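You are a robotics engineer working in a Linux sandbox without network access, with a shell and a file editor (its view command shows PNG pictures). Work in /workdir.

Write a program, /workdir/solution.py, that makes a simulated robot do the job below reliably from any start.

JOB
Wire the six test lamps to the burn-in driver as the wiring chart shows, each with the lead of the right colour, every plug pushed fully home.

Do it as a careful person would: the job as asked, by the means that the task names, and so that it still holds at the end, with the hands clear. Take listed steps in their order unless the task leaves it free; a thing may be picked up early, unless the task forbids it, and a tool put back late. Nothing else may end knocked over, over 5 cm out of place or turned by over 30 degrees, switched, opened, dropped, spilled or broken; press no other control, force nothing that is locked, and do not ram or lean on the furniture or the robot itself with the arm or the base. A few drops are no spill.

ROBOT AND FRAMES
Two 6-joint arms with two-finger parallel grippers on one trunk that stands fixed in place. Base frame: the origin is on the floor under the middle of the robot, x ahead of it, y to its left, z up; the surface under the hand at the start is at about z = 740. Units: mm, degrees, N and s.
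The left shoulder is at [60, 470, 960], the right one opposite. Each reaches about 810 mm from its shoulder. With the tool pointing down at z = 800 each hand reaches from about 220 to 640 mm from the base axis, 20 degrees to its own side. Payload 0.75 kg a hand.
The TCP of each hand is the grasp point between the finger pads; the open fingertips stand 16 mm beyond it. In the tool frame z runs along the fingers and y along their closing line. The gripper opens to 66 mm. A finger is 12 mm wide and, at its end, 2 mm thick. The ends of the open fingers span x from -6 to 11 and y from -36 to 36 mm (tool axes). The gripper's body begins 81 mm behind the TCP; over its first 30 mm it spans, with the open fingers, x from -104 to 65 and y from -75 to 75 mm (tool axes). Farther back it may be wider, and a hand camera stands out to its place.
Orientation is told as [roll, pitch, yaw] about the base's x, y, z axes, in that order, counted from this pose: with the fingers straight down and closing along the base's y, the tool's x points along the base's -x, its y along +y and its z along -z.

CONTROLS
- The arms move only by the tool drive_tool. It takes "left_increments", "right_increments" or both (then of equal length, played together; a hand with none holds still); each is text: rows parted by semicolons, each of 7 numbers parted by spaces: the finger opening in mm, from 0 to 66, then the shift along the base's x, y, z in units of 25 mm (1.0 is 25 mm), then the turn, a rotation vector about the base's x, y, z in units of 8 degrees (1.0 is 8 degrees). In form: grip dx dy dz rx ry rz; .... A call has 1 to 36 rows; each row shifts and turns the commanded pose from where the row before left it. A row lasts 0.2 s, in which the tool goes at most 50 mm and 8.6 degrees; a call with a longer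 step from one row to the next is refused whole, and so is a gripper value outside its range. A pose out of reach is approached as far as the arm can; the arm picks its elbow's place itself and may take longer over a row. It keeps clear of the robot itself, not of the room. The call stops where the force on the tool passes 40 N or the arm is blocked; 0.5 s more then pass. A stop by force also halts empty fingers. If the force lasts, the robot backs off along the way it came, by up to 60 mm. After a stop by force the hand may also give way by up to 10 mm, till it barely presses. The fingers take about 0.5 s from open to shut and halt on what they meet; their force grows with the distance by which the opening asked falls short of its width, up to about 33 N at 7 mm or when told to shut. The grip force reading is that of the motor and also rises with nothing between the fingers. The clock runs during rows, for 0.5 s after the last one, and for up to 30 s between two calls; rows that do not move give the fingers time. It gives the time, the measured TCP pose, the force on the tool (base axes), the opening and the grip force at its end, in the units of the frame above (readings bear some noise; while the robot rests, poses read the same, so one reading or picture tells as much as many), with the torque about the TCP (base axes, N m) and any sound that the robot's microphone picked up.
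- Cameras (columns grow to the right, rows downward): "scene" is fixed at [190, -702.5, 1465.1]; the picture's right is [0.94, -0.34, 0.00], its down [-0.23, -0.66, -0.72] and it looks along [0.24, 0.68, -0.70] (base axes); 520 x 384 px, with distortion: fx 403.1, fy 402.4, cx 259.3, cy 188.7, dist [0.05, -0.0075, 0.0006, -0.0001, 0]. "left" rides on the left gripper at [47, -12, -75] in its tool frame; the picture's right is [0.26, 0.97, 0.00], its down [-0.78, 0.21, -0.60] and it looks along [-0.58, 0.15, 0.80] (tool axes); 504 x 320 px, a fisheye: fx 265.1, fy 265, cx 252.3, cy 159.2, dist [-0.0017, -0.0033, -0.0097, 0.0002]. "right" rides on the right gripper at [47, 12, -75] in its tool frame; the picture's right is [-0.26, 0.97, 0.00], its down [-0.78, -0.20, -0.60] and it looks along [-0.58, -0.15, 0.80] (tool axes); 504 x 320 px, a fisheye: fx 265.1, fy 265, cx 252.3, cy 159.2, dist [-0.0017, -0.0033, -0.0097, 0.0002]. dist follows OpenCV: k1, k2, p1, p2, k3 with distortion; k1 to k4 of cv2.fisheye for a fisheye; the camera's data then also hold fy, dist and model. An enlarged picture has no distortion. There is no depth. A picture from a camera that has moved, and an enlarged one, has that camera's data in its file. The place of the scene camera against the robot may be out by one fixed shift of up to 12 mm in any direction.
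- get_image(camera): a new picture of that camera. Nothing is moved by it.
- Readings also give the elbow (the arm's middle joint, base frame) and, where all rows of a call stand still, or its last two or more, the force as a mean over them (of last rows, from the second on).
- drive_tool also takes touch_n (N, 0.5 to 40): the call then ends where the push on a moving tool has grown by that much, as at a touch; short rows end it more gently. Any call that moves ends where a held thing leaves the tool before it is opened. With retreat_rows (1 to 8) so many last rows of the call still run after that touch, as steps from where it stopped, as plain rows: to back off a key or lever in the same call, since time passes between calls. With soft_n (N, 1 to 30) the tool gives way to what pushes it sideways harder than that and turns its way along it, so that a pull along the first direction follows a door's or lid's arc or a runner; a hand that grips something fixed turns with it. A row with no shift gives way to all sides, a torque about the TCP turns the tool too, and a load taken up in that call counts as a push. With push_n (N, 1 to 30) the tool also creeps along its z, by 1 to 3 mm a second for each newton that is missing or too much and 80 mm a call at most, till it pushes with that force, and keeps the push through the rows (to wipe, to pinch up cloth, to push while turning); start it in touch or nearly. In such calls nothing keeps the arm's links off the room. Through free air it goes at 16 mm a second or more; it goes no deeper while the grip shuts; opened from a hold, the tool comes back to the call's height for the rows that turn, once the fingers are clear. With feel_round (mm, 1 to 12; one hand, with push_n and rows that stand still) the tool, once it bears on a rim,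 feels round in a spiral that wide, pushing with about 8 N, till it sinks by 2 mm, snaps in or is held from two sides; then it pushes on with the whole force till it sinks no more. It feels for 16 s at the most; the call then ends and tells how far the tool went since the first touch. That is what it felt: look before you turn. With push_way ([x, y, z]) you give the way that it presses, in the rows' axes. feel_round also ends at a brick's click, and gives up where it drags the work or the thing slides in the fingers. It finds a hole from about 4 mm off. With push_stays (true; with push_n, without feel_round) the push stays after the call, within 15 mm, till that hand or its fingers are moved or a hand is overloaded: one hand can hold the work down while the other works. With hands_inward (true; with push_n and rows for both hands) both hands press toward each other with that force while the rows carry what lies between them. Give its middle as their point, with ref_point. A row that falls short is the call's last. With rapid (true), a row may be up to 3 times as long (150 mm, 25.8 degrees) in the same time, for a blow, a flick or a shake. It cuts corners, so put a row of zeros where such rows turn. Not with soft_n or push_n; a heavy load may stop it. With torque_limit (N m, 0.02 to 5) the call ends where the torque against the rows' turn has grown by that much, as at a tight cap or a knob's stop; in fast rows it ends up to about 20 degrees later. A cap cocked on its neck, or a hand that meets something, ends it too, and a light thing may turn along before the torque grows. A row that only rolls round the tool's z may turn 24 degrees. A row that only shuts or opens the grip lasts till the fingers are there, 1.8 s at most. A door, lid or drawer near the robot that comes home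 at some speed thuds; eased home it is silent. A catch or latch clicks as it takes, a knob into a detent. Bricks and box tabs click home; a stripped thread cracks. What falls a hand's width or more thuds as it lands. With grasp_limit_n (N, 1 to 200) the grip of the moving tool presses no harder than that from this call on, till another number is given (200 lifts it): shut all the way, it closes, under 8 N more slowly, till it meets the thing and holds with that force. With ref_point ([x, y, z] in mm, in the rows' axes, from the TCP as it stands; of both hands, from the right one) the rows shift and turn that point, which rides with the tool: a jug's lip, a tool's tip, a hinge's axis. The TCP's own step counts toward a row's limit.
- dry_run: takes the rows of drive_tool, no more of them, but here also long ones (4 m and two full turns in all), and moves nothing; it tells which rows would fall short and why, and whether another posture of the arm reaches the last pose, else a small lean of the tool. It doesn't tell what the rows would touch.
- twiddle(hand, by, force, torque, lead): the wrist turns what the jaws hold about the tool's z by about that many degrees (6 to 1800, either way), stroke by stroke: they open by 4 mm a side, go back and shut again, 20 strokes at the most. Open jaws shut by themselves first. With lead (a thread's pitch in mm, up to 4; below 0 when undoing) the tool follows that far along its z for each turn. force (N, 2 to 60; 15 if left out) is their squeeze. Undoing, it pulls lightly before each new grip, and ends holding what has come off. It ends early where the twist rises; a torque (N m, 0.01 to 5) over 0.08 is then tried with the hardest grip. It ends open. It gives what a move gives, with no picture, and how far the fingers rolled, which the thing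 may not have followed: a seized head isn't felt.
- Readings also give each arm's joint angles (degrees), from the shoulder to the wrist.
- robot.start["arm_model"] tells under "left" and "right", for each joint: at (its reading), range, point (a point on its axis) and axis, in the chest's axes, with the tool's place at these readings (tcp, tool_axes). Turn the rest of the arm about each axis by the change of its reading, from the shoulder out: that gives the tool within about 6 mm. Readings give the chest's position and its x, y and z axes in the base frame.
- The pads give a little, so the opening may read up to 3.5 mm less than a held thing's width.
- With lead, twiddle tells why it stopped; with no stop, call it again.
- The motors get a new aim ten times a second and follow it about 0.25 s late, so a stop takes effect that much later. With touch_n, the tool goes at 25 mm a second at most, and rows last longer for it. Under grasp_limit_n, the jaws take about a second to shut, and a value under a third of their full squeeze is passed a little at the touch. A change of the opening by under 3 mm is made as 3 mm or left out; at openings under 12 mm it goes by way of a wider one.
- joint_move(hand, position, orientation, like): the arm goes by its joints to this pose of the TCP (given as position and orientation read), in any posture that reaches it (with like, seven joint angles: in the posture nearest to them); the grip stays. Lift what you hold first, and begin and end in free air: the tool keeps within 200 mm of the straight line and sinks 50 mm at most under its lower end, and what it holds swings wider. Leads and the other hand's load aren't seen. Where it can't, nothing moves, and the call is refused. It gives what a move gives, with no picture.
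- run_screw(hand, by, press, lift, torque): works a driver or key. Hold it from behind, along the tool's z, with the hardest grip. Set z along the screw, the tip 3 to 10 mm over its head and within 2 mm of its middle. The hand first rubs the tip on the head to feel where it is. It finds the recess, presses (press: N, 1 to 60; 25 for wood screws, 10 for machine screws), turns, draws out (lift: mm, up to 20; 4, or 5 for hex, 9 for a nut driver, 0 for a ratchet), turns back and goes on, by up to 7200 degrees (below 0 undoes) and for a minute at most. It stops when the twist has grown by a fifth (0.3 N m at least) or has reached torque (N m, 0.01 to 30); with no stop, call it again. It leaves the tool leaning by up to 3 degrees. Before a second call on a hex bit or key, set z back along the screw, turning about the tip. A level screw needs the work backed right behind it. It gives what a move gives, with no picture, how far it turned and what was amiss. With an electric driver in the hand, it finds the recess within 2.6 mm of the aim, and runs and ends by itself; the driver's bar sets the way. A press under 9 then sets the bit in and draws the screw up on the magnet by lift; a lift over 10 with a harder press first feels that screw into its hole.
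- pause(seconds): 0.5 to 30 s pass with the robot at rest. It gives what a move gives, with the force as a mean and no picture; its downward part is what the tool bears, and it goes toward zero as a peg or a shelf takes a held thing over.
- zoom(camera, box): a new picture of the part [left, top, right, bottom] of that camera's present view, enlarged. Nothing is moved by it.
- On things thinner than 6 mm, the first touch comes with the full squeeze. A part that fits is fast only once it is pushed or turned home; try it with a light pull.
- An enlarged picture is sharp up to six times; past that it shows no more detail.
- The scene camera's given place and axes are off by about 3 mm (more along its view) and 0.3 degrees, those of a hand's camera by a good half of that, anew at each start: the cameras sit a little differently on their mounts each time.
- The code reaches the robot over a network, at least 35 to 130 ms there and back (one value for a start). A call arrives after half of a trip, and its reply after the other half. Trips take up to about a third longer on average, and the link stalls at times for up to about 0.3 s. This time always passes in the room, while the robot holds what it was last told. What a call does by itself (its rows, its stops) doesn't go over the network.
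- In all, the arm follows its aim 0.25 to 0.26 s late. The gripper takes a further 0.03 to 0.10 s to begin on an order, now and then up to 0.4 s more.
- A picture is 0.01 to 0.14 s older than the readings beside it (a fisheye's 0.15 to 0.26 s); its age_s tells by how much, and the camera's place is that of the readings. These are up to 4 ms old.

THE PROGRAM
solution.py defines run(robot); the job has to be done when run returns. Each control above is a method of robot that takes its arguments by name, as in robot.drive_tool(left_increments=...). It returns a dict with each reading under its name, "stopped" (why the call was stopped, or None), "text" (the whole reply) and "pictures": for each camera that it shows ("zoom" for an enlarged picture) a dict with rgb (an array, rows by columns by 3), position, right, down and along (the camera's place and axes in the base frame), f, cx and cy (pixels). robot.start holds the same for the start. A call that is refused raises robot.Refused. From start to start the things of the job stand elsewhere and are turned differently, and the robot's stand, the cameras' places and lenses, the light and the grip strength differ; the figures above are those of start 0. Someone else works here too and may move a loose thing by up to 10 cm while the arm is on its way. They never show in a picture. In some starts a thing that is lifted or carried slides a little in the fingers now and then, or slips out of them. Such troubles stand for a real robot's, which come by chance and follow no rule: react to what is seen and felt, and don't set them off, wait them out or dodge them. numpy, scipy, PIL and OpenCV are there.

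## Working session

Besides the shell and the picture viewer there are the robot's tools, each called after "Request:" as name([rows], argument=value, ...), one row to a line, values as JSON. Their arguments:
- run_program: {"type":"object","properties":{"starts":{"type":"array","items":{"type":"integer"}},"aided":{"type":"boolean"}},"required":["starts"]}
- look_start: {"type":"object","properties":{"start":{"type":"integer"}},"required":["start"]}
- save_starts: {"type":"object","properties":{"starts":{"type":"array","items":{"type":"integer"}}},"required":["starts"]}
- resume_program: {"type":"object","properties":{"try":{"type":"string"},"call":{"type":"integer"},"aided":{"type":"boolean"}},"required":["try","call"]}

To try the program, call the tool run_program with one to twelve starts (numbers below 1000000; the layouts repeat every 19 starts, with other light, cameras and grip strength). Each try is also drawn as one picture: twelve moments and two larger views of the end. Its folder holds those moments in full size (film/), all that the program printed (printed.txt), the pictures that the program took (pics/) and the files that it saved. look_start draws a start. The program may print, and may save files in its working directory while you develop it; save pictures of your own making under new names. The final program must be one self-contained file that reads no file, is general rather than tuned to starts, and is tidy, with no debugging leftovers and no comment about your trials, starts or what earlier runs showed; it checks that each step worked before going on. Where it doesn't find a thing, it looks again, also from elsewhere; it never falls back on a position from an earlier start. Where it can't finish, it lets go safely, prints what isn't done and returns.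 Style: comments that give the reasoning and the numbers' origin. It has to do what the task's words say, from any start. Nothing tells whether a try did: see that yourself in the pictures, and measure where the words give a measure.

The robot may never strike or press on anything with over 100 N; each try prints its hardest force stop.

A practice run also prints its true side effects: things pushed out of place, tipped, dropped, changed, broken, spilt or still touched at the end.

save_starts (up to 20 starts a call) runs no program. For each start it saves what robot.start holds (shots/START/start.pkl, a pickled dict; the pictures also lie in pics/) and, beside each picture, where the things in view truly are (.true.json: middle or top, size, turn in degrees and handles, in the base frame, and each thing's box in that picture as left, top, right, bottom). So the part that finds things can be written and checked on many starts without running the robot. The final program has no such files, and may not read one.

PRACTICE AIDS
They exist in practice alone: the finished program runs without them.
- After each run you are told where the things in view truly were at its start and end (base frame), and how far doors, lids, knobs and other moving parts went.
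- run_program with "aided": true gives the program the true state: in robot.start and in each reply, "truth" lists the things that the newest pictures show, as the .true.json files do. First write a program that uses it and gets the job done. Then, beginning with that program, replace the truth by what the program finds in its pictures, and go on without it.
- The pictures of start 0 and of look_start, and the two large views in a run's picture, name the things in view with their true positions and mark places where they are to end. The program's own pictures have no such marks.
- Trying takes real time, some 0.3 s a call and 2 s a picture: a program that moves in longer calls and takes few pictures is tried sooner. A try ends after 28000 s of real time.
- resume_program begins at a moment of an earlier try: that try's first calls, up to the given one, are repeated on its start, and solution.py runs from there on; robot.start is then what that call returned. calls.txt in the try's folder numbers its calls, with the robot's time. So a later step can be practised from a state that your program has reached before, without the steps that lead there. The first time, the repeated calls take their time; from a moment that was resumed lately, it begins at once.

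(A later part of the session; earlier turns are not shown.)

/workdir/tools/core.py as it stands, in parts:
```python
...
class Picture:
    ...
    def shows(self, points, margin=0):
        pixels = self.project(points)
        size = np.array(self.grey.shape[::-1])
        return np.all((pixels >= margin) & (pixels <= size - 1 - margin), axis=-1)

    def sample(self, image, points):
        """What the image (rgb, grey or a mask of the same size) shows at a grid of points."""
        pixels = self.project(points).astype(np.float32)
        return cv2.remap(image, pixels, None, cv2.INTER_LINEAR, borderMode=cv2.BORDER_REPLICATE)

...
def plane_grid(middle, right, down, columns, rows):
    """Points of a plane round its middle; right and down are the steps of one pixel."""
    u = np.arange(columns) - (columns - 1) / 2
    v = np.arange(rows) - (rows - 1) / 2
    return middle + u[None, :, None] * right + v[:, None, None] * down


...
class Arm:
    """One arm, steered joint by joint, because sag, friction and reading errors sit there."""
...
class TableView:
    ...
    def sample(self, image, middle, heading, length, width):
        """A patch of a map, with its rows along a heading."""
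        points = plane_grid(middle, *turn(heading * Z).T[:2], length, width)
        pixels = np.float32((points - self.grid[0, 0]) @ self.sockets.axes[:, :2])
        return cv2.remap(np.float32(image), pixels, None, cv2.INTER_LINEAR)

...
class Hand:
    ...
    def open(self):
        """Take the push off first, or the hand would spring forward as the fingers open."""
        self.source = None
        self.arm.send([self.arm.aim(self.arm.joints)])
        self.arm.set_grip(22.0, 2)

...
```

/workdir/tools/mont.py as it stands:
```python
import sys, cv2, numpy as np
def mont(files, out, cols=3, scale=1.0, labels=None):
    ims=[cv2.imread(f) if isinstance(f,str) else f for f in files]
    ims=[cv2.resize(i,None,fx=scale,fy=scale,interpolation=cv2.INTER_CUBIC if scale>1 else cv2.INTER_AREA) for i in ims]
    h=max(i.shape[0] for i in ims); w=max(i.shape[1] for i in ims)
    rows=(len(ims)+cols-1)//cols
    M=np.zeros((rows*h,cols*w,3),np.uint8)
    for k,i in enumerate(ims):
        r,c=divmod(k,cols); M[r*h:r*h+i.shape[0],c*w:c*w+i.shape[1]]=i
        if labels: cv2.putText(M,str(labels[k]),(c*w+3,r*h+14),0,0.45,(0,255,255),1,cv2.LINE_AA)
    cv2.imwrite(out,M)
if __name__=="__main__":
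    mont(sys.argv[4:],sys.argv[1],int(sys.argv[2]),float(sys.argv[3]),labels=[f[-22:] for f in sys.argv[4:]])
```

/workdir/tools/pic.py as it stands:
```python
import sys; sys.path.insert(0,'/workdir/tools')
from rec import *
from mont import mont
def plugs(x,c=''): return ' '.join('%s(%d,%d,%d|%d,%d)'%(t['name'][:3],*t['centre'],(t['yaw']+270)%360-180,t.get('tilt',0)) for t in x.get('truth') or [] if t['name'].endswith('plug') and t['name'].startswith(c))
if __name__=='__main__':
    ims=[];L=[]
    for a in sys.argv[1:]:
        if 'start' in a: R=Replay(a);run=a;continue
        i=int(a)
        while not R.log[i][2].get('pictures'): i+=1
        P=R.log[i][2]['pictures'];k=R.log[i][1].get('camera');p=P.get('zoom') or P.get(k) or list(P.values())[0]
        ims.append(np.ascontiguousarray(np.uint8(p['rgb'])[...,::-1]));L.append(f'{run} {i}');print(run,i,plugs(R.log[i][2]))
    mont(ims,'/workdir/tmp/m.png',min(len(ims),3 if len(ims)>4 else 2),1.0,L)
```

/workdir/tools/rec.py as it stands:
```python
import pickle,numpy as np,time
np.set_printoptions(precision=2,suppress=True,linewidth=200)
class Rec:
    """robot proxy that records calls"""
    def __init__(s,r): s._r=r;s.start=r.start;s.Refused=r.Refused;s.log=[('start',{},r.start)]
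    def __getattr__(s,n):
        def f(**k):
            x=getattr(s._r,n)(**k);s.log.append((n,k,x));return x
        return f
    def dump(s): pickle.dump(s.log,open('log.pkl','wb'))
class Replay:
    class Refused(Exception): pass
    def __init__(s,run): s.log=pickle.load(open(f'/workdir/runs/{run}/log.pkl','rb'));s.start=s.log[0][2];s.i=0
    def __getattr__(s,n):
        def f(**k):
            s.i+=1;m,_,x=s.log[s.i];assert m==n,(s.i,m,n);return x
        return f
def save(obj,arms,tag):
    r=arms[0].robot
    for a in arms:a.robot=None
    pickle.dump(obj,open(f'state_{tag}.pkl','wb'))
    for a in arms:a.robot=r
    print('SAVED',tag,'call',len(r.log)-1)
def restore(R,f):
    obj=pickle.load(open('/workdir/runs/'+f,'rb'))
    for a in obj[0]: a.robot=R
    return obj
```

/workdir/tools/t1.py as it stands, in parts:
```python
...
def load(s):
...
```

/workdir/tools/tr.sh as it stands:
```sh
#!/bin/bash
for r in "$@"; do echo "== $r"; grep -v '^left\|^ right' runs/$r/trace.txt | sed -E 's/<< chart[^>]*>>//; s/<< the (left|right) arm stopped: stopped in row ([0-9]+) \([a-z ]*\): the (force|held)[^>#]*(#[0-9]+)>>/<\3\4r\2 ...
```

View /workdir/tmp/m.png

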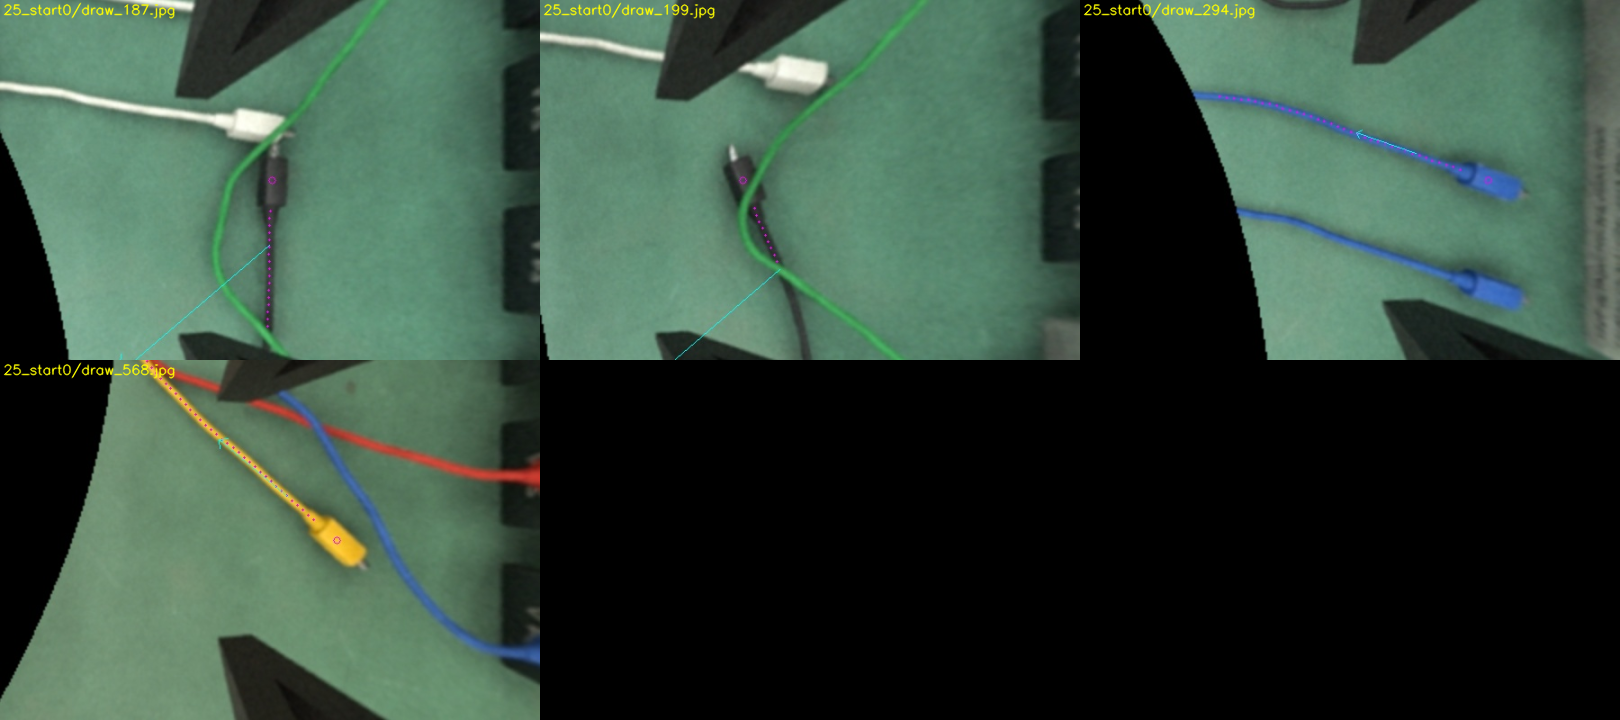

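```bash
cd /workdir && cat > tools/calls.py <<'E'
import sys; sys.path.insert(0,'/workdir/tools')
from rec import *
R=Replay(sys.argv[1]);col=sys.argv[2]
for rng in sys.argv[3:]:
  a,b=map(int,rng.split('-'))
  for i in range(a,b+1):
    n,k,x=R.log[i]
    h='left' if 'left_increments' in k or k.get('camera')=='left' else 'right'
    rows=k.get(h+'_increments');s=''
    if rows:
        r=np.array([[float(v) for v in q.split()] for q in rows.split(';')]);s='n%d g%d d%s'%(len(r),r[0,0],np.round(r[:,1:4].sum(0)*25).astype(int))
    T=' '.join('(%d,%d,%d|%d,%d)'%(*t['centre'],(t['yaw']+270)%360-180,t.get('tilt',0)) for t in x.get('truth') or [] if t['name'].endswith('plug') and t['name'].startswith(col))
    print(i,n[:4],h[0],s,*([np.round(x[h+'_position']).astype(int),'F',np.round(x[h+'_contact_force']).astype(int),x[h+'_gripper_width']] if rows else []),T,str(x.get('heard',''))[:8],(x.get('stopped') or '')[:18],list(x.get('pictures') or []) or '')
E
python3 tools/calls.py 025_start0 blue 248-285 308-343
```

```text
248 driv r n4 g30 d[ -1  -1 -38] [469 -12 759] F [-11 -16   6] 29.7 (473,45,747|-3,90) (470,-15,747|-3,90)   
249 driv r n3 g0 d[0 0 0] [469 -12 760] F [-13 -17   6] 12.3 (473,45,747|-3,90) (470,-11,747|14,91)   
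250 driv r n9 g0 d[-13 -23  84] [454 -33 826] F [11 17 -7] 12.3 (473,45,747|-2,90) (456,-30,814|0,90)   
251 zoom r  (473,45,747|-2,90) (456,-30,814|0,90)   ['zoom']
252 driv r n6 g0 d[ 39  -4 -54] [493 -36 790] F [-11 -13   6] 12.3 (473,45,747|-1,90) (494,-34,779|-1,90)   
253 driv r n4 g0 d[11  5  6] [504 -32 796] F [-13 -14   6] 12.3 (473,45,747|-1,90) (505,-29,784|0,90)   
254 driv r n4 g0 d[ 6 -2  0] [509 -32 796] F [-20 -21   8] 12.3 (473,45,747|-1,90) (510,-29,784|-1,92)   
255 driv r n2 g0 d[10 -7  6] [509 -32 796] F [-16  -7   4] 12.3 (473,45,747|-1,90) (510,-30,784|0,92)   
256 driv r n5 g0 d[ 13 -12  27] [510 -34 794] F [  4  24 -15] 12.3 (473,45,747|-1,90) (513,-30,784|0,93)   
257 driv r n5 g0 d[-40  21 -33] [496 -32 795] F [-11 -16   5] 12.3 (473,45,747|0,90) (498,-29,783|1,88)   
258 driv r n6 g0 d[-40   0  48] [456 -33 825] F [12 17 -6] 12.3 (473,45,747|10,90) (457,-30,813|1,88)   
259 zoom r  (473,45,747|10,90) (457,-30,813|1,88)   ['zoom']
260 driv r n6 g0 d[ 41  -6 -53] [494 -37 793] F [-8 -8  5] 12.3 (473,45,747|11,90) (496,-34,781|0,88)   
261 driv r n4 g0 d[11  4  6] [505 -30 796] F [-13 -16   4] 12.3 (473,45,747|11,90) (507,-28,784|0,88)   
262 driv r n3 g0 d[ 6 -2  0] [506 -30 796] F [-19 -19   9] 12.3 (473,45,747|11,90) (507,-28,784|0,88)   
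263 driv r n2 g0 d[ 7 -7  6] [506 -29 794] F [-12  -4   3] 12.3 (473,45,747|11,90) (507,-27,783|0,88)   
264 driv r n3 g0 d[-23  12  15] [497 -31 796] F [14 17 -8] 12.3 (473,45,747|11,90) (498,-29,784|0,88)   
265 driv r n5 g0 d[-41  -2  27] [458 -32 826] F [12 16 -7] 12.3 (473,45,747|13,90) (460,-29,814|0,89)   
266 zoom r  (473,45,747|13,90) (460,-29,814|0,89)   ['zoom']
267 driv r n5 g0 d[ 40  -6 -51] [494 -36 796] F [-7 -7  5] 12.3 (473,45,747|14,90) (495,-34,783|0,88)   
268 driv r n4 g0 d[11  3  6] [505 -33 799] F [-12 -16   5] 12.3 (473,45,747|14,90) (506,-31,786|0,88)   
269 driv r n3 g0 d[6 0 0] [508 -33 798] F [-19 -20   7] 12.3 (473,45,747|14,90) (509,-30,786|0,88)   
270 driv r n2 g0 d[ 8 -7  6] [509 -33 798] F [-12  -5   4] 12.3 (473,45,747|14,90) (511,-30,786|0,88)   
271 driv r n5 g0 d[ 14 -12  27] [509 -35 796] F [  2  21 -13] 12.3 (473,45,747|14,90) (512,-30,786|0,88)   
272 driv r n5 g0 d[-39  21 -33] [499 -32 800] F [-4 -7  2] 12.6 (473,45,747|14,90) (502,-29,787|1,81)   
273 driv r n6 g0 d[-40   0  46] [456 -33 826] F [12 16 -7] 12.3 (473,45,747|18,90) (459,-30,813|1,80)   
274 zoom r  (473,45,747|18,90) (459,-30,813|1,80)   ['zoom']
275 driv r n9 g0 d[ 13  21 -82] [468 -15 763] F [-10 -17   8] 12.3 (473,45,747|18,90) (471,-14,749|15,80)   
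276 driv r n1 g0 d[-1 -1  1] [469 -14 763] F [-5 -8  5] 12.3 (473,45,747|18,90) (471,-14,749|15,80)   
277 driv r n2 g22 d[0 0 0] [469 -14 764] F [ -6 -10   4] 22.5 (473,45,747|18,90) (472,-15,747|20,90)   
278 driv r n4 g22 d[-25  -7  55] [443 -21 801] F [12 16 -8] 22.5 (473,45,747|18,90) (472,-15,747|20,90)   
279 driv r n1 g22 d[-1  0  1] [442 -21 803] F [10 16 -9] 22.5 (473,45,747|18,90) (472,-15,747|20,90)   
280 driv r n2 g22 d[0 0 0] [442 -21 803] F [ 9 12 -8] 22.5 (473,45,747|18,90) (472,-15,747|20,90)   
281 driv r n4 g22 d[-27  -9  36] [417 -28 840] F [11 16 -6] 22.5 (473,45,747|18,90) (472,-15,747|20,90)   
282 driv r n6 g30 d[ 78 -24 -23] [490 -52 833] F [-12 -13   4] 30.3 (473,45,747|18,90) (472,-15,747|20,90)   
283 driv r n6 g30 d[ 19  16 -40] [510 -34 791] F [-15 -15   4] 30.3 (473,45,747|18,90) (472,-15,747|20,90)   
284 driv r n3 g0 d[0 0 0] [510 -34 791] F [-17 -15   3] 0.0 (473,45,747|18,90) (472,-15,747|20,90)   
285 driv r n1 g0 d[ 0  0 -1] [510 -34 790] F [-15 -16   4] 0.0 (473,45,747|18,90) (472,-15,747|20,90)   
308 driv r n3 g0 d[0 0 0] [439 -29 759] F [-10 -15   6] 12.3 (473,45,747|18,90) (440,-27,747|24,90)   
309 driv r n11 g0 d[16 -9 83] [452 -35 823] F [12 17 -6] 12.3 (472,45,747|15,90) (455,-30,813|0,90)   
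310 zoom r  (472,45,747|15,90) (455,-30,813|0,90)   ['zoom']
311 driv r n6 g0 d[ 40  -4 -52] [492 -39 789] F [-11 -11   6] 12.3 (472,45,747|13,90) (495,-34,779|0,89)   
312 driv r n4 g0 d[11  3  5] [502 -34 794] F [-16 -16   3] 12.3 (472,45,747|13,90) (505,-30,783|0,89)   
313 driv r n4 g0 d[6 0 0] [506 -34 794] F [-20 -18   5] 12.3 (472,45,747|13,90) (509,-29,784|0,93)   
314 driv r n2 g0 d[ 9 -6  7] [507 -34 794] F [-23 -16   4] 12.3 (472,45,747|13,90) (510,-29,784|0,93)   
315 driv r n5 g0 d[ 21 -14  30] [508 -35 791] F [  1  15 -13] 12.3 (472,45,747|13,90) (512,-29,783|1,95)   
316 driv r n4 g0 d[-47  22 -37] [495 -35 795] F [-13 -16   3] 12.3 (472,45,747|13,90) (498,-30,784|0,88)   
317 driv r n6 g0 d[-40   0  47] [456 -36 823] F [14 16 -6] 12.3 (472,45,747|14,90) (458,-30,813|0,88)   
318 zoom r  (472,45,747|14,90) (458,-30,813|0,88)   ['zoom']
319 driv r n5 g0 d[ 39  -4 -52] [493 -38 789] F [-7 -8  6] 12.3 (472,45,747|14,90) (497,-34,778|0,93)   
320 driv r n4 g0 d[11  3  5] [502 -35 794] F [-13 -13   5] 12.3 (472,45,747|14,90) (506,-31,783|0,93)   
321 driv r n4 g0 d[6 0 0] [506 -33 794] F [-21 -20   7] 12.3 (472,45,747|13,90) (510,-29,783|0,94)   
322 driv r n2 g0 d[ 9 -7  6] [507 -34 794] F [-13  -4   4] 12.3 (472,45,747|13,90) (511,-29,783|0,94)   
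323 driv r n5 g0 d[ 18 -11  30] [506 -34 791] F [-1 14 -8] 12.3 (472,45,747|13,90) (512,-29,783|0,96)   
324 driv r n4 g0 d[-43  20 -37] [494 -34 794] F [-12 -15   4] 12.3 (472,45,747|13,90) (498,-29,783|0,92)   
325 driv r n6 g0 d[-41  -1  47] [455 -35 824] F [14 14 -7] 12.3 (472,45,747|14,90) (459,-30,813|0,92)   
326 zoom r  (472,45,747|14,90) (459,-30,813|1,92)   ['zoom']
327 driv r n5 g0 d[ 39  -5 -50] [492 -38 793] F [-10 -11   7] 12.3 (472,45,747|14,90) (496,-34,782|0,91)   
328 driv r n4 g0 d[11  3  6] [502 -35 796] F [-14 -14   5] 12.3 (472,45,747|14,90) (506,-30,786|0,91)   
329 driv r n4 g0 d[6 0 0] [506 -34 796] F [-16 -17   7] 12.3 (472,45,747|14,90) (510,-30,786|-1,88)   
330 driv r n2 g0 d[ 9 -7  6] [507 -34 796] F [-14  -8   5] 12.3 (472,45,747|14,90) (511,-30,786|-1,88)   
331 driv r n5 g0 d[ 17 -11  30] [508 -35 794] F [  1  17 -11] 12.3 (472,45,747|14,90) (514,-30,785|-1,89)   
332 driv r n4 g0 d[-43  20 -37] [507 -37 800] F [ 8  0 -6] 12.6 (472,45,747|14,90) (514,-31,787|1,85)   
333 driv r n6 g0 d[-41  -1  44] [503 -36 808] F [-13 -12   6] 0.0 (472,45,747|14,90) (513,-31,784|4,92)  stopped in row 4 ( 
334 driv r n1 g0 d[-1  1 10] [504 -36 808] F [ 4  5 -2] 0.0 (472,45,747|14,90) (513,-31,784|4,92)   
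335 driv r n2 g22 d[0 0 0] [504 -36 808] F [ 4  5 -2] 21.9 (472,45,747|14,90) (513,-31,784|4,93)   
336 driv r n4 g22 d[-24 -18  32] [482 -54 831] F [12 12 -8] 21.9 (472,45,747|14,90) (513,-31,784|4,93)   
337 driv r n4 g30 d[ 14   0 -27] [493 -54 820] F [-14 -14   2] 30.0 (472,45,747|14,90) (513,-31,784|4,93)   
338 driv r n5 g30 d[ 16  21 -37] [510 -34 783] F [-15 -17   4] 30.0 (472,45,747|14,90) (513,-31,784|4,93)   
339 driv r n3 g0 d[0 0 0] [509 -31 784] F [-11 -10   3] 11.7 (472,45,747|14,90) (513,-31,784|4,93)   
340 driv r n7 g0 d[-29   6  12] [507 -32 787] F [-10 -11  -1] 11.7 (472,45,747|14,90) (513,-32,787|4,85)  stopped in row 5 ( 
341 driv r n11 g0 d[-61   4 -36] [504 -33 789] F [4 6 1] 12.0 (472,45,747|14,90) (513,-32,788|1,83)  stopped in row 4 ( 
342 driv r n1 g0 d[-1  1 -9] [504 -32 788] F [-16 -16   7] 12.0 (472,45,747|14,90) (512,-31,786|1,86)   
343 driv r n2 g22 d[0 0 0] [504 -32 786] F [-11 -11   5] 21.9 (472,45,747|14,90) (512,-31,786|1,86)   
```

```bash
cd /workdir && tools/tr.sh 025_start6 025_start9 025_start10 | sed -E 's/ c[0-9.]+ p/ p/; s/ F2[06]:[-0-9.]*//g; s/ t[0-9]+ / /' | cut -c1-170
```

```text
== 025_start6
  red (419,170,36) (455,117,32) yel (479,218,0) (480,278,0) blu (426,0,-30) (469,47,-34) gre (416,-137,-10) (426,-78,-10) whi (476,-361,2) (480,-421,2) bla (486,-199,6) (
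#80 black D r (485,-200,4) p20 s0 cl0 cr0.3 o3.0 d2.2 h0.63(-2.0,-0.4,-0.0)0 F7:6.9 F17:1.7! ID:0.9 
#112 black 6 r (480,-140,6) p25 s0 cl0 cr0.2 o-1.6 d-0.2 h0.69(-1.2,-0.3,-0.0)0 F7:6.4 F17:1.0! I6:1.3 
#141 green 5 r (426,-78,-10) p25 s0 cl0 cr0.1 o0.1 d0.4 h0.67(-0.7,-0.3,0.0)0 F7:5.5 F17:-0.8! I5:1.6 [gre517] 
#172 white 4 r (476,-360,2) p15 s0 cl0 cr0.2 o1.2 d2.0 h0.67(-0.5,-0.1,0.0)0 F7:4.8 F17:-0.8! I4:1.2 [whi517] 
#203 white E r (480,-415,-60) p25 s15 cl0 cr0.3 o1.3 d0.9 h0.84(-0.1,-0.6,0.0)0 F7:5.9 F17:0.9! IE:0.2 [whi517] 
#232 green F r (418,-141,2) p15 s0 cl77 cr0.2 DRAW n36 c1.6 (366.8,-142.9) (-49.8,41.8) <held#240r2> <held#241r1> 
#243 green F r (435,-183,-30) p15 s0 cl92 cr0.3 DRAW n36 c2.1 (368.6,-144.8) (-72.8,61.1) <held#251r3> 
#253 green F r (435,-184,-26) p15 s0 cl47 cr0.3 o-0.0 d0.3 h0.81(0.8,-0.4,-0.0)0 F7:6.1 F17:-0.6! IF:0.2 [gre517] 
#280 blue 3 l (427,0,-30) p30 s0 cl0 cr0.1 o-1.0 d0.8 h0.71(-1.2,0.5,0.0)0 F7:5.2 F17:-0.3! I3:1.1 [blu517] 
#309 blue A l (467,49,-38) p20 s0 cl0 cr0.1 o-0.6 d13.0 <fingers do not get down besi#318> 
#320 blue A l (477,60,-24) p25 s0 cl0 cr0.2 DRAW n34 c1.6 (433.3,78.4) (-32.9,-12.0) pinch 3.1 3.6 
#331 blue A l (450,56,-14) p25 s0 cl0 cr0.1 o-0.4 d0.8 h0.77(0.2,0.6,-0.0)0 F7:6.3 F17:2.8! F32:-0.1 IA:-1.0 [blu516] 
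#362 red 1 l (510,212,-10) p20 s0 cl35 cr1.5 DRAW n36 c7.7 (403.2,177.7) (-32.9,-12.0) pinch 2.4 4.0 
#375 red 1 l (438,217,12) p20 s0 cl523 cr0.1 DRAW n36 c1.4 (378.2,203.0) (-72.8,-61.1) pinch 2.3 2.3 
#386 red 1 l (363,222,44) p30 s0 cl103 cr0.0 o-0.9 d1.5 h0.78(0.7,0.4,-0.0)0 F7:5.1 F17:1.1! I1:0.8 [red517] 
#415 yellow 2 l (466,235,-2) p25 s15 cl326 cr0.2 DRAW n33 c1.4 (421.5,235.8) (-61.1,-22.2) pinch 2.4 2.3 
#428 red B l (483,221,34) p20 s0 cl0 cr0.2 o4.6 d0.5 h0.83(-0.5,0.0,-0.0)0 F7:7.0 F17:3.0! IB:-0.2 [red517] 
#457 yellow 2 l (420,201,-10) p25 s15 cl97 cr0.2 DRAW n36 c1.1 (385.0,207.8) (-26.8,-22.5) pinch 2.4 3.3 
#468 yellow 2 l (400,170,-24) p25 s15 cl204 cr0.1 o0.5 d1.8 h0.73(-2.0,0.3,0.0)0 F7:7.1 F17:3.3 F32:-7.5 <plug did not go home in sock#498> 
#497 <force#502r4> <force#503r4> 
#505 yellow 2 l (510,-9,-6) p35 s-15 cl398 cr3.0 DRAW n36 c1.7 (387.9,45.0) (-110.0,-0.0) pinch 3.0 3.0 
#536 yellow 2 l (467,62,-10) p30 s0 cl216 cr3.7 DRAW n34 c1.3 (403.8,71.7) (-72.8,-61.1) <held#558r2> 
#560 yellow C l (435,218,36) p25 s0 cl0 cr0.4 o-0.4 d0.6 h0.84(-0.5,0.4,0.0)0 F7:5.9 F17:3.6 F32:2.1 F38:1.4 F38:0.8! IC:-1.4 [yel516] 
#607 yellow 2 l (471,62,-12) p30 s0 cl211 cr4.9 o-0.1 d1.3 h0.40(4.9,1.0,-2.5)-11 F7:4.1 F17:0.6! I2:0.2 [yel517] IA:-0.5 [blu516] IB:-0.5 [red516] IC:-0.7 [yel516] I1:-0
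== 025_start9
  red (402,74,0) (425,144,4) yel (454,255,-24) (480,309,-24) blu (432,40,-8) (421,-17,-16) gre (478,-89,2) (481,-148,-2) whi (437,-352,10) bla (419,-256,-36) (459,-228,-3
#82 blue 3 r (422,-16,-14) p35 s15 cl0 cr0.0 o-0.8 d-0.2 h0.63(-1.8,0.6,0.0)0 F7:5.7 F17:2.4! I3:1.3 [blu517] 
#112 blue A l (453,37,10) p25 s-15 cl0 cr0.1 o-0.1 d0.6 h0.80(-0.5,0.4,0.0)0 F7:6.3 F17:2.0! IA:-1.7 [blu517] 
#142 green 5 r (479,-89,2) p30 s0 cl0 cr0.3 o1.5 d0.9 h0.58(-1.8,0.3,-0.0)0 F7:6.3 F17:1.9! I5:1.3 [gre517] 
#176 green F r (481,-148,2) p15 s0 cl0 cr0.6 o-1.4 d-0.0 h0.76(0.1,0.7,-0.0)0 F7:6.7 F17:0.7! IF:-1.1 [gre517] 
#203 black 6 r (440,-257,-24) p25 s0 cl0 cr0.1 o-0.8 d-0.3 h0.72(-0.4,0.8,-0.0)0 F7:6.1 F17:2.9! F32:-1.7 I6:0.0 
#234 black D r (408,-280,-78) p20 s0 cl54 cr0.0 DRAW n18 c1.5 (402.3,-245.1) (-26.8,22.5) <held#242r2> 
#244 black D r (408,-280,-80) p20 s0 cl57 cr0.0 DRAW n17 c1.4 (402.8,-245.4) (-26.8,22.5) pinch 1.0 3.5 
#255 black D r (384,-260,-92) p20 s0 cl74 cr0.0 o-0.4 d-0.1 h0.71(-0.3,0.4,-0.0)0 F7:6.5 F17:-0.2! ID:-0.1 
#282 white 4 r (436,-352,8) p10 s0 cl126 cr0.2 DRAW n35 c1.5 (401.8,-357.5) (-61.1,22.2) pinch 1.5 2.5 
#297 red 1 l (404,61,-6) p25 s0 cl143 cr0.0 DRAW n33 c0.6 (367.6,65.7) (-26.8,-22.5) pinch 2.2 3.5 
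#311 red 1 l (378,41,-4) p25 s0 cl0 cr0.0 o1.3 d0.7 h0.84(-0.8,0.5,0.0)0 F7:6.6 F17:-0.2! I1:-0.6 [red517] 
#338 red B l (429,134,2) p20 s0 cl0 cr0.1 o-0.1 d0.7 h0.89(-0.4,0.1,0.0)0 F7:5.7 F17:-0.5! IB:-1.0 [red517] 
#365 yellow 2 l (454,256,-24) p15 s0 cl98 cr0.5 DRAW n36 c1.6 (414.2,274.0) (-47.0,-17.1) pinch 2.6 3.8 
#378 yellow 2 l (407,238,-24) p15 s0 cl79 cr0.1 DRAW n36 c1.3 (375.0,253.3) (-26.8,-22.5) pinch 2.7 2.5 
#389 yellow 2 l (379,209,-40) p15 s0 cl54 cr0.1 o0.8 d1.4 h0.91(-0.4,0.3,0.0)0 F7:6.3 F17:1.0 I2:-0.8 [yel517] 
#416 yellow C l (480,306,46) p30 s0 cl77 cr33.5 DRAW n36 c1.6 (419.8,235.6) (-89.3,-32.5) pinch 6.3 1.8 
#427 yellow C l (479,302,52) p35 s0 cl109 cr54.9 DRAW n20 c5.4 (428.1,236.1) (-110.0,-0.0) pinch 2.3 3.5 <force#436r10> 
#438 yellow C l (446,295,60) p25 s0 cl11 cr1.3 o-4.4 d0.9 <fingers closed to 0.0 mm, wh#447> 
#449 yellow C l (463,275,52) p30 s0 cl84 cr3.0 DRAW n20 c1.6 (440.6,245.1) (-117.5,-42.8) pinch 3.2 3.5 <force#458r12> 
#460 yellow C l (402,260,54) p30 s0 cl0 cr0.1 o-1.9 d1.2 h0.81(-0.9,0.6,1.4)6 F7:8.7 h0.86(-0.6,0.0,0.0)0 F7:7.2 F17:3.7! F32:-0.6 IC:-0.2 [yel517] 
#498 white 4 r (377,-326,12) p10 s0 cl51 cr0.0 DRAW n36 c1.5 (342.9,-333.0) (-26.8,22.5) pinch 1.6 3.5 
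#510 white 4 r (353,-296,26) p10 s0 cl80 cr0.0 o0.5 d-0.4 h0.71(1.0,0.2,-0.0)0 F7:4.8 F17:-2.4! I4:0.2 [whi517] 
#537 white E r (445,-407,-60) p20 s0 cl0 cr0.9 o4.2 d-0.3 h0.83(-1.6,0.7,-0.0)0 F7:5.3 F17:0.1! IE:-0.3 [whi517] IF:-1.0 [gre517] IE:-0.2 [whi517] ID:-0.4 I6:0.5 [bla517]
== 025_start10
  red (494,103,26) (468,157,28) yel (469,249,-28) (438,259,-22) (462,314,-22) blu (462,-16,6) (458,33,8) gre (464,-136,8) whi (439,-367,18) (419,-311,18) bla (501,-324,-4
#82 green F r (464,-136,8) p15 s0 cl0 cr0.1 o0.2 d-0.3 h0.77(0.8,0.1,-0.0)0 F7:5.7 F17:0.2! IF:1.1 [gre517] 
#114 green 5 r (456,-82,66) p25 s0 cl0 cr0.0 o0.8 d0.7 h0.65(-0.4,0.3,-0.0)0 F7:6.3 F17:-0.1! I5:1.4 
#141 blue 3 r (461,-16,6) p35 s15 cl0 cr0.1 o1.6 d1.6 h0.62(-1.4,0.3,0.0)0 F7:6.7 F17:3.8! I3:1.1 
#170 blue A l (440,48,18) p25 s-15 cl0 cr0.1 o0.2 d0.2 h0.78(0.4,1.0,-0.0)0 F7:5.6 F17:-0.0! IA:0.2 [blu517] 
#198 black 6 r (505,-264,-6) p20 s0 cl0 cr0.5 o0.6 d-0.2 h0.66(-1.9,0.4,-0.0)0 F7:5.7 F17:0.0! I6:0.7 
#230 black D r (501,-324,-4) p15 s0 cl0 cr0.4 o-0.7 d-0.9 h0.65(-0.0,0.4,-0.0)0 F7:6.4 F17:2.7! ID:0.6 
#259 red B l (438,164,30) p20 s0 cl0 cr0.1 o1.3 d1.0 h0.75(-0.5,0.6,0.0)0 F7:6.9 F17:2.0! IB:0.2 [red517] 
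#289 red 1 l (467,111,12) p30 s0 cl0 cr0.2 o0.8 d-0.1 h0.77(-0.6,0.9,0.0)0 F7:6.2 F17:2.6! I1:0.3 [red517] 
#318 white E r (439,-368,18) p10 s0 cl109 cr0.2 DRAW n36 c0.6 (404.3,-379.0) (-47.0,17.1) pinch 0.2 2.3 
#332 yellow 2 l (438,259,-22) p15 s0 cl140 cr0.4 DRAW n36 c1.5 (404.1,273.2) (-38.3,-32.1) pinch -0.4 2.3 
#346 yellow 2 l (401,225,-30) p15 s0 cl63 cr0.1 DRAW n36 c1.2 (369.9,242.8) (-26.8,-22.5) <held#354r1> <held#355r1> <held#356r1> 
#358 yellow 2 l (403,224,-30) p15 s0 cl124 cr0.1 o-0.6 d-1.1 h0.77(-0.0,0.3,0.0)0 F7:6.1 F17:3.3! I2:-0.1 [yel517] 
#389 yellow C l (463,311,54) p25 s0 cl0 cr2.7 DRAW n20 c1.4 (424.2,256.0) (-61.3,-51.4) pinch -0.1 3.4 
#400 yellow C l (405,259,54) p25 s0 cl0 cr0.1 o0.1 d-0.7 h0.80(-0.4,0.7,0.0)0 F7:6.8 F17:1.9! IC:0.7 [yel517] 
#433 white E r (393,-351,26) p10 s0 cl70 cr0.0 DRAW n36 c0.8 (360.9,-367.9) (-26.8,-22.5) pinch 0.7 3.5 
#445 white E r (375,-380,24) p10 s0 cl0 cr0.0 o-0.6 d0.0 h0.70(-1.0,0.3,1.4)6 <plug has slid too far in the#460> 
#462 white E r (373,-382,30) p10 s15 cl0 cr0.0 DRAW n36 c1.6 (313.3,-415.1) (-26.8,22.5) <held#472r3> <held#473r1> <held#474r1> 
#476 white E r (375,-382,28) p10 s15 cl0 cr0.0 o0.2 d0.7 h0.70(1.5,0.3,0.0)0 F7:5.6 F17:-0.3! IE:1.1 
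#505 white 4 r (396,-322,20) p10 s0 cl93 cr0.1 DRAW n36 c1.5 (360.7,-335.8) (-26.8,-22.5) <held#513r2> 
#515 white 4 r (395,-323,18) p10 s0 cl90 cr0.1 DRAW n36 c1.5 (360.0,-334.8) (-26.8,-22.5) <held#523r2> 
#525 white 4 r (394,-324,18) p10 s0 cl92 cr0.1 o-1.0 d0.3 h0.59(2.2,0.4,0.0)0 F7:6.1 F17:1.0! I4:1.1 IF:1.1 [gre517] IE:0.5 ID:0.5 I6:0.7 I5:0.8 I4:1.9 I3:1.3 I2:0.6 [yel
```

```bash
cd /workdir && python3 tools/mont.py tmp/m.png 4 0.75 runs/025_start5/draw_*.jpg
```

```text
(no output)
```

View /workdir/tmp/m.png

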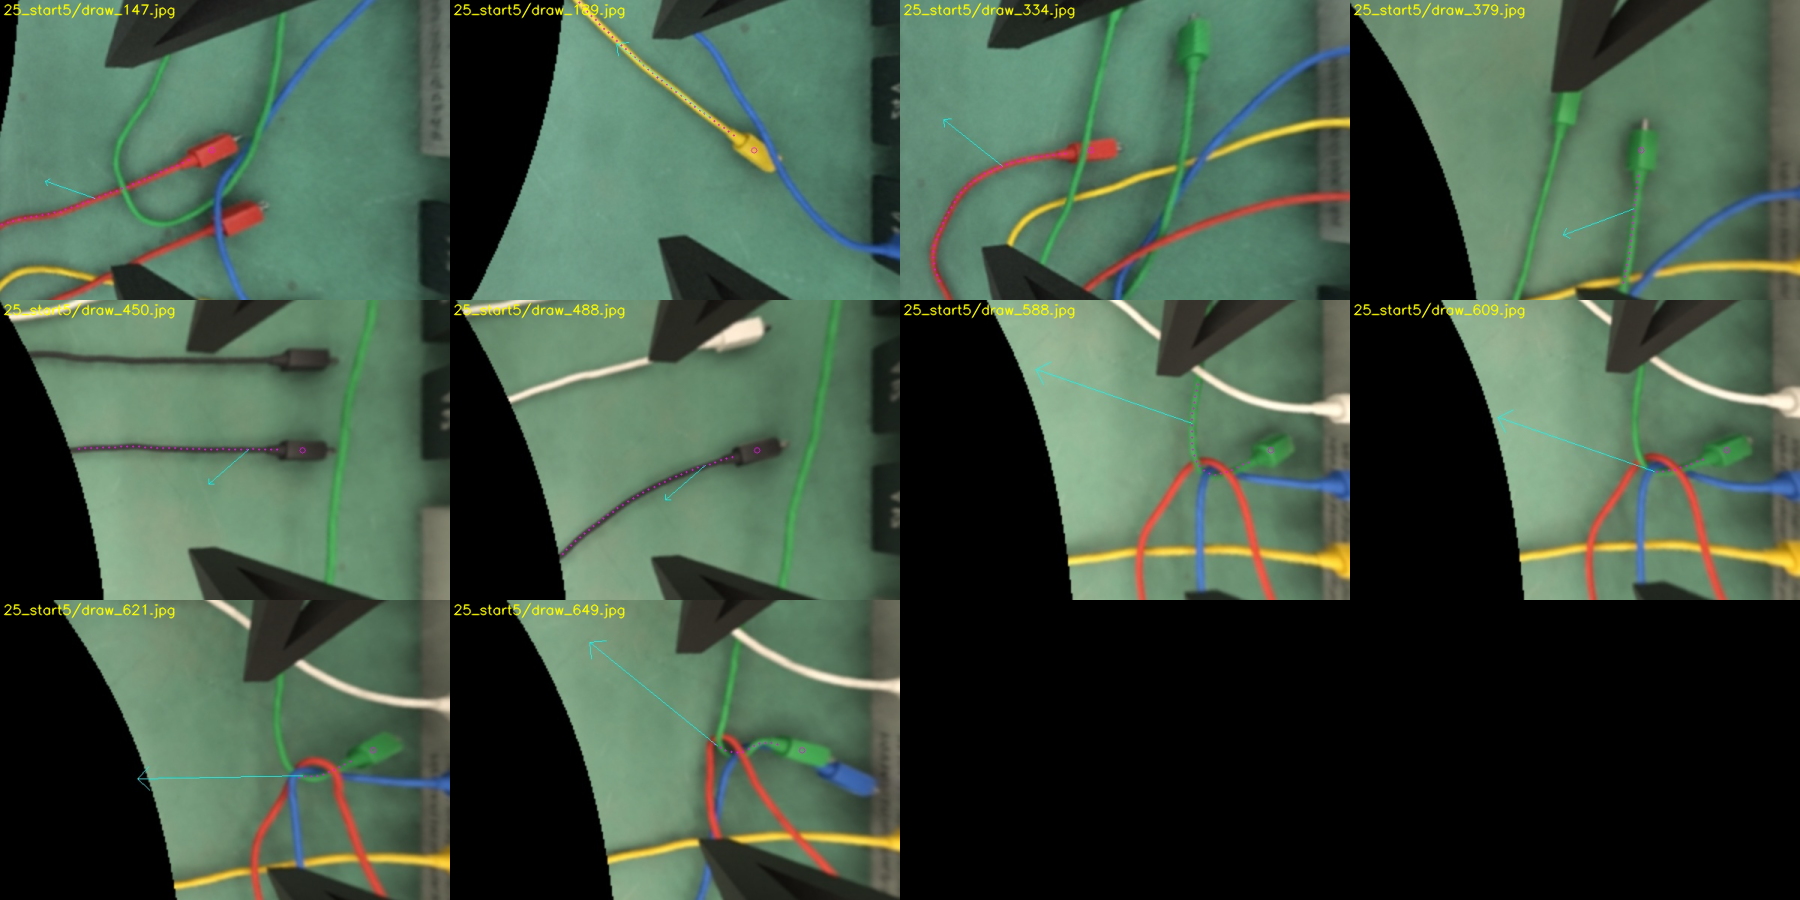

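```bash
cd /workdir && python3 tools/calls.py 025_start6 blue 312-317 | cut -c1-130; python3 tools/calls.py 025_start6 yel 479-497 | cut -c1-130;  python3 tools/calls.py 025_start9 yel 441-446 | cut -c1-130; python3 tools/pic.py 025_start6 313 472 478 507 025_start9 442 025_start10 459 >/dev/null
```

```text
312 get_ l  (466,56,747|-37,90) (517,-30,784|-2,92)   ['left']
313 driv l n9 g50 d[ 31   7 -11] [449  72 827] F [-5  5  3] 49.8 (466,56,747|-37,90) (517,-30,784|-2,92)   
314 get_ l  (466,56,747|-37,90) (517,-30,784|-2,92)   ['left']
315 driv l n8 g3 d[ 20 -20 -31] [468  56 773] F [ 15 -14  -7] 2.3 (472,61,747|-31,90) (517,-30,784|-2,92)   
316 driv l n1 g25 d[0 0 0] [468  57 773] F [  9 -10  -9] 25.4 (474,64,747|-26,90) (517,-30,784|-2,92)   
317 driv l n4 g25 d[ -5   5 -43] [469  55 769] F [-8  8 18] 25.4 (476,63,747|-26,90) (517,-30,784|-2,92)   
479 driv l n5 g0 d[ 42   5 -34] [495  15 792] F [-8  9  6] 12.5 (478,282,747|44,90) (495,11,783|1,89)   
480 driv l n3 g0 d[10 -2  4] [506  14 794] F [-15  17   3] 12.5 (478,282,747|45,90) (506,11,785|1,89)   
481 driv l n3 g0 d[6 0 0] [508  14 794] F [-14  13   7] 12.5 (478,282,747|45,90) (509,10,785|1,89)   
482 driv l n2 g0 d[11  7  7] [509  14 794] F [-15   8   4] 12.5 (478,282,747|45,90) (509,10,785|1,89)   
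483 driv l n5 g0 d[21 10 34] [510  13 792] F [ -2 -12 -10] 12.5 (478,282,747|45,90) (513,10,785|0,90)   
484 driv l n1 g0 d[-29 -19 -19] [510  13 792] F [-6  5  0] 12.5 (478,282,747|45,90) (513,10,785|0,90)   
485 driv l n2 g22 d[0 0 0] [511  13 792] F [-11   9  -4] 20.5 (478,282,747|45,90) (513,10,786|1,87)   
486 driv l n4 g22 d[-30  -2 -25] [495  17 792] F [-2  7  1] 22.1 (478,282,747|45,90) (513,11,786|1,87)   
487 driv l n1 g8 d[0 0 0] [493  15 792] F [-7 14  3] 12.2 (478,282,747|45,90) (513,12,785|-4,89)   
488 driv l n2 g8 d[11  3  0] [493  14 791] F [-18  19   6] 12.5 (478,282,747|45,90) (513,11,784|-4,92)   
489 driv l n6 g8 d[37 19 43] [494  11 790] F [ -3 -15 -11] 12.5 (478,282,747|45,90) (513,10,786|3,87)   
490 driv l n6 g8 d[-37 -21 -43] [497  12 792] F [-15  19   6] 12.2 (478,282,747|45,90) (513,10,786|1,89)   
491 driv l n6 g8 d[52 29 50] [496   9 787] F [ -8 -16 -13] 12.5 (478,282,747|45,90) (514,9,784|1,94)   
492 driv l n6 g8 d[-50 -29 -50] [499  13 791] F [-13  16   4] 12.2 (478,282,747|46,90) (513,10,785|0,90)   
493 driv l n6 g8 d[62 36 57] [500   9 785] F [ -7 -22 -18] 12.5 (478,282,747|46,90) (514,9,783|0,95)   
494 driv l n6 g8 d[-59 -36 -57] [503  12 790] F [-13  16   4] 12.2 (478,282,747|46,90) (514,10,785|0,90)   
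495 driv l n1 g8 d[ 0  0 -1] [503  12 790] F [-18  21   6] 12.2 (478,282,747|46,90) (513,10,785|0,90)   
496 driv l n2 g22 d[0 0 0] [504  12 790] F [-12  14   5] 21.8 (478,282,747|46,90) (513,10,785|0,89)   
497 driv l n4 g22 d[-18  16  59] [485  27 829] F [ 13 -14  -7] 22.4 (478,282,747|46,90) (513,10,786|0,88)   
441 driv l n14 g50 d[-30 -32 -25] [430 266 820] F [-11  12   3] 50.5 (451,300,747|61,90) (517,10,785|-1,90)   
442 get_ l  (451,300,747|61,90) (517,10,785|-1,90)   ['left']
443 driv l n8 g3 d[ 18  28 -50] [448 294 771] F [-12  10   5] 2.2 (452,293,747|62,90) (517,10,785|-1,90)   
444 driv l n1 g25 d[0 0 0] [448 294 771] F [-7  5  5] 25.2 (469,279,747|52,90) (517,10,785|-1,91)   
445 driv l n3 g25 d[  3   1 -18] [448 294 759] F [-21  12  18] 23.2 (469,279,747|52,90) (517,10,785|-1,91)   
446 driv l n3 g0 d[0 0 0] [450 292 759] F [-12   4  16] 0.0 (469,279,747|52,90) (517,10,785|-1,91)   
```

View /workdir/tmp/m.png

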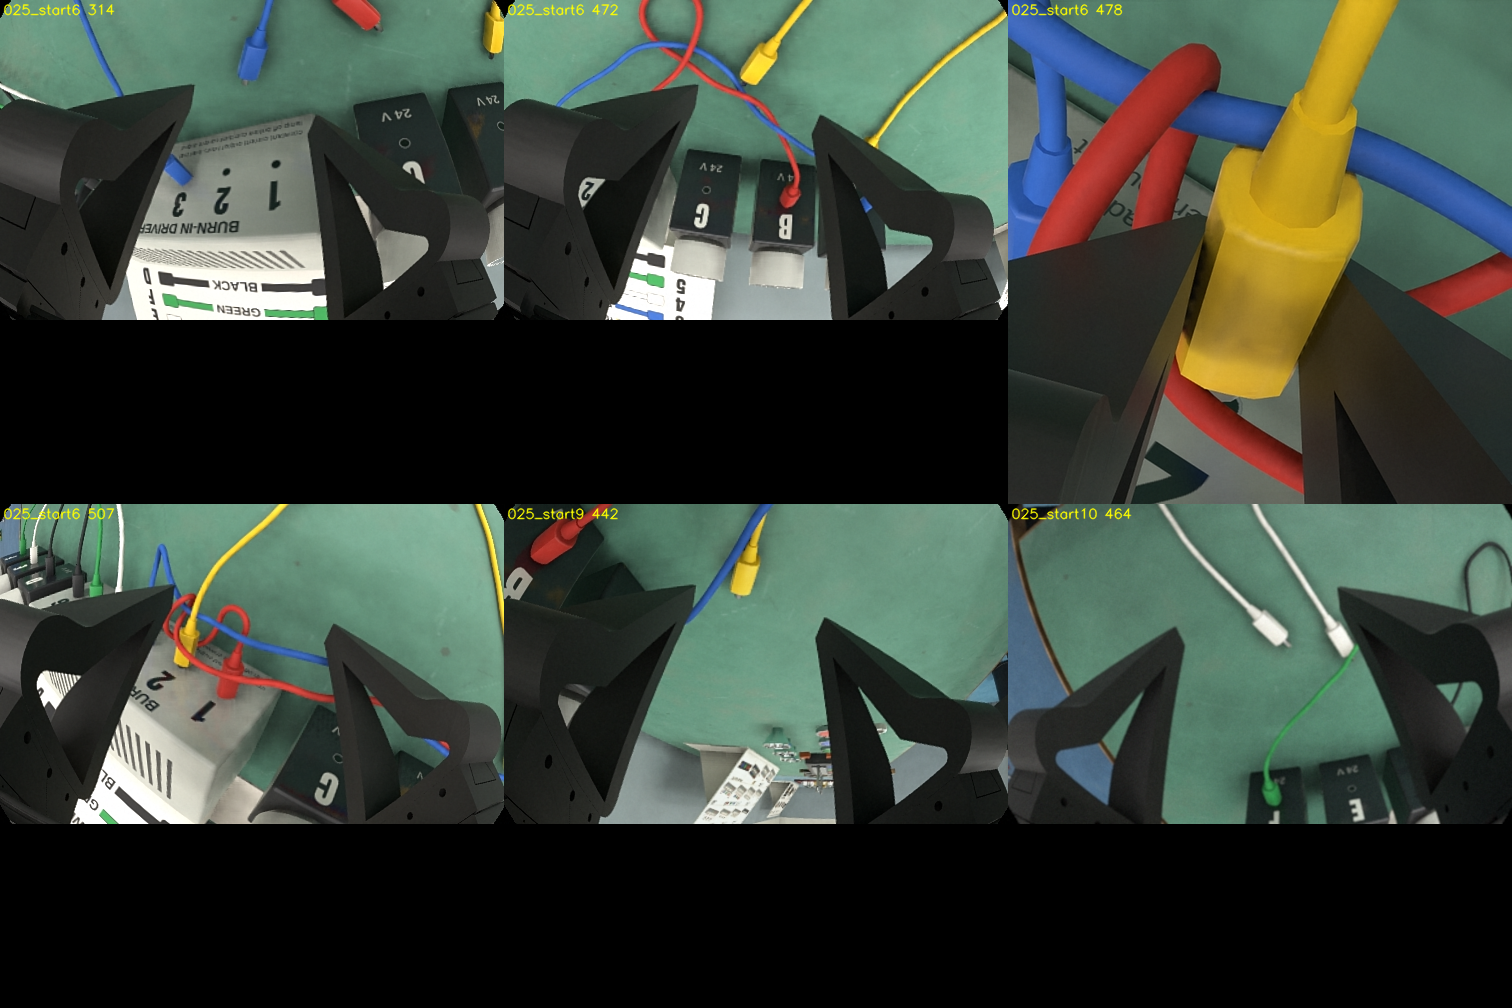

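```bash
cd /workdir && ls shots | tr '\n' ' '; ls shots/5 shots/5/pics; cat > tools/t9.py <<'E'
import sys; sys.path.insert(0,'/workdir/tools')
from core import *
from rec import *
from mont import mont
class S: pass
ims=[];L=[]
for s in map(int,sys.argv[1:]):
    r=S();r.start=pickle.load(open(f'/workdir/shots/{s}/start.pkl','rb'))
    g=plane_grid(np.array([330,-40,742.]),-Y,-X,900,420)
    A=[Arm(r,h).lens for h in('left','right')]
    a,b=[p.sample(p.rgb,g)*p.shows(g)[...,None] for p in A]
    ims.append(np.uint8(np.where(g[...,1:2]>60,a,b))[...,::-1].copy());L.append(s)
mont(ims,'/workdir/tmp/m.png',2,1.0,L)
E
python3 tools/t9.py 5 6 3 8
```

```text
0 1 10 11 12 13 14 15 16 17 18 2 3 4 5 6 7 8 9 shots/5:
pics
start.pkl

shots/5/pics:
000_left.json
000_left.png
000_left.true.json
000_right.json
000_right.png
000_right.true.json
000_scene.json
000_scene.png
000_scene.true.json
```

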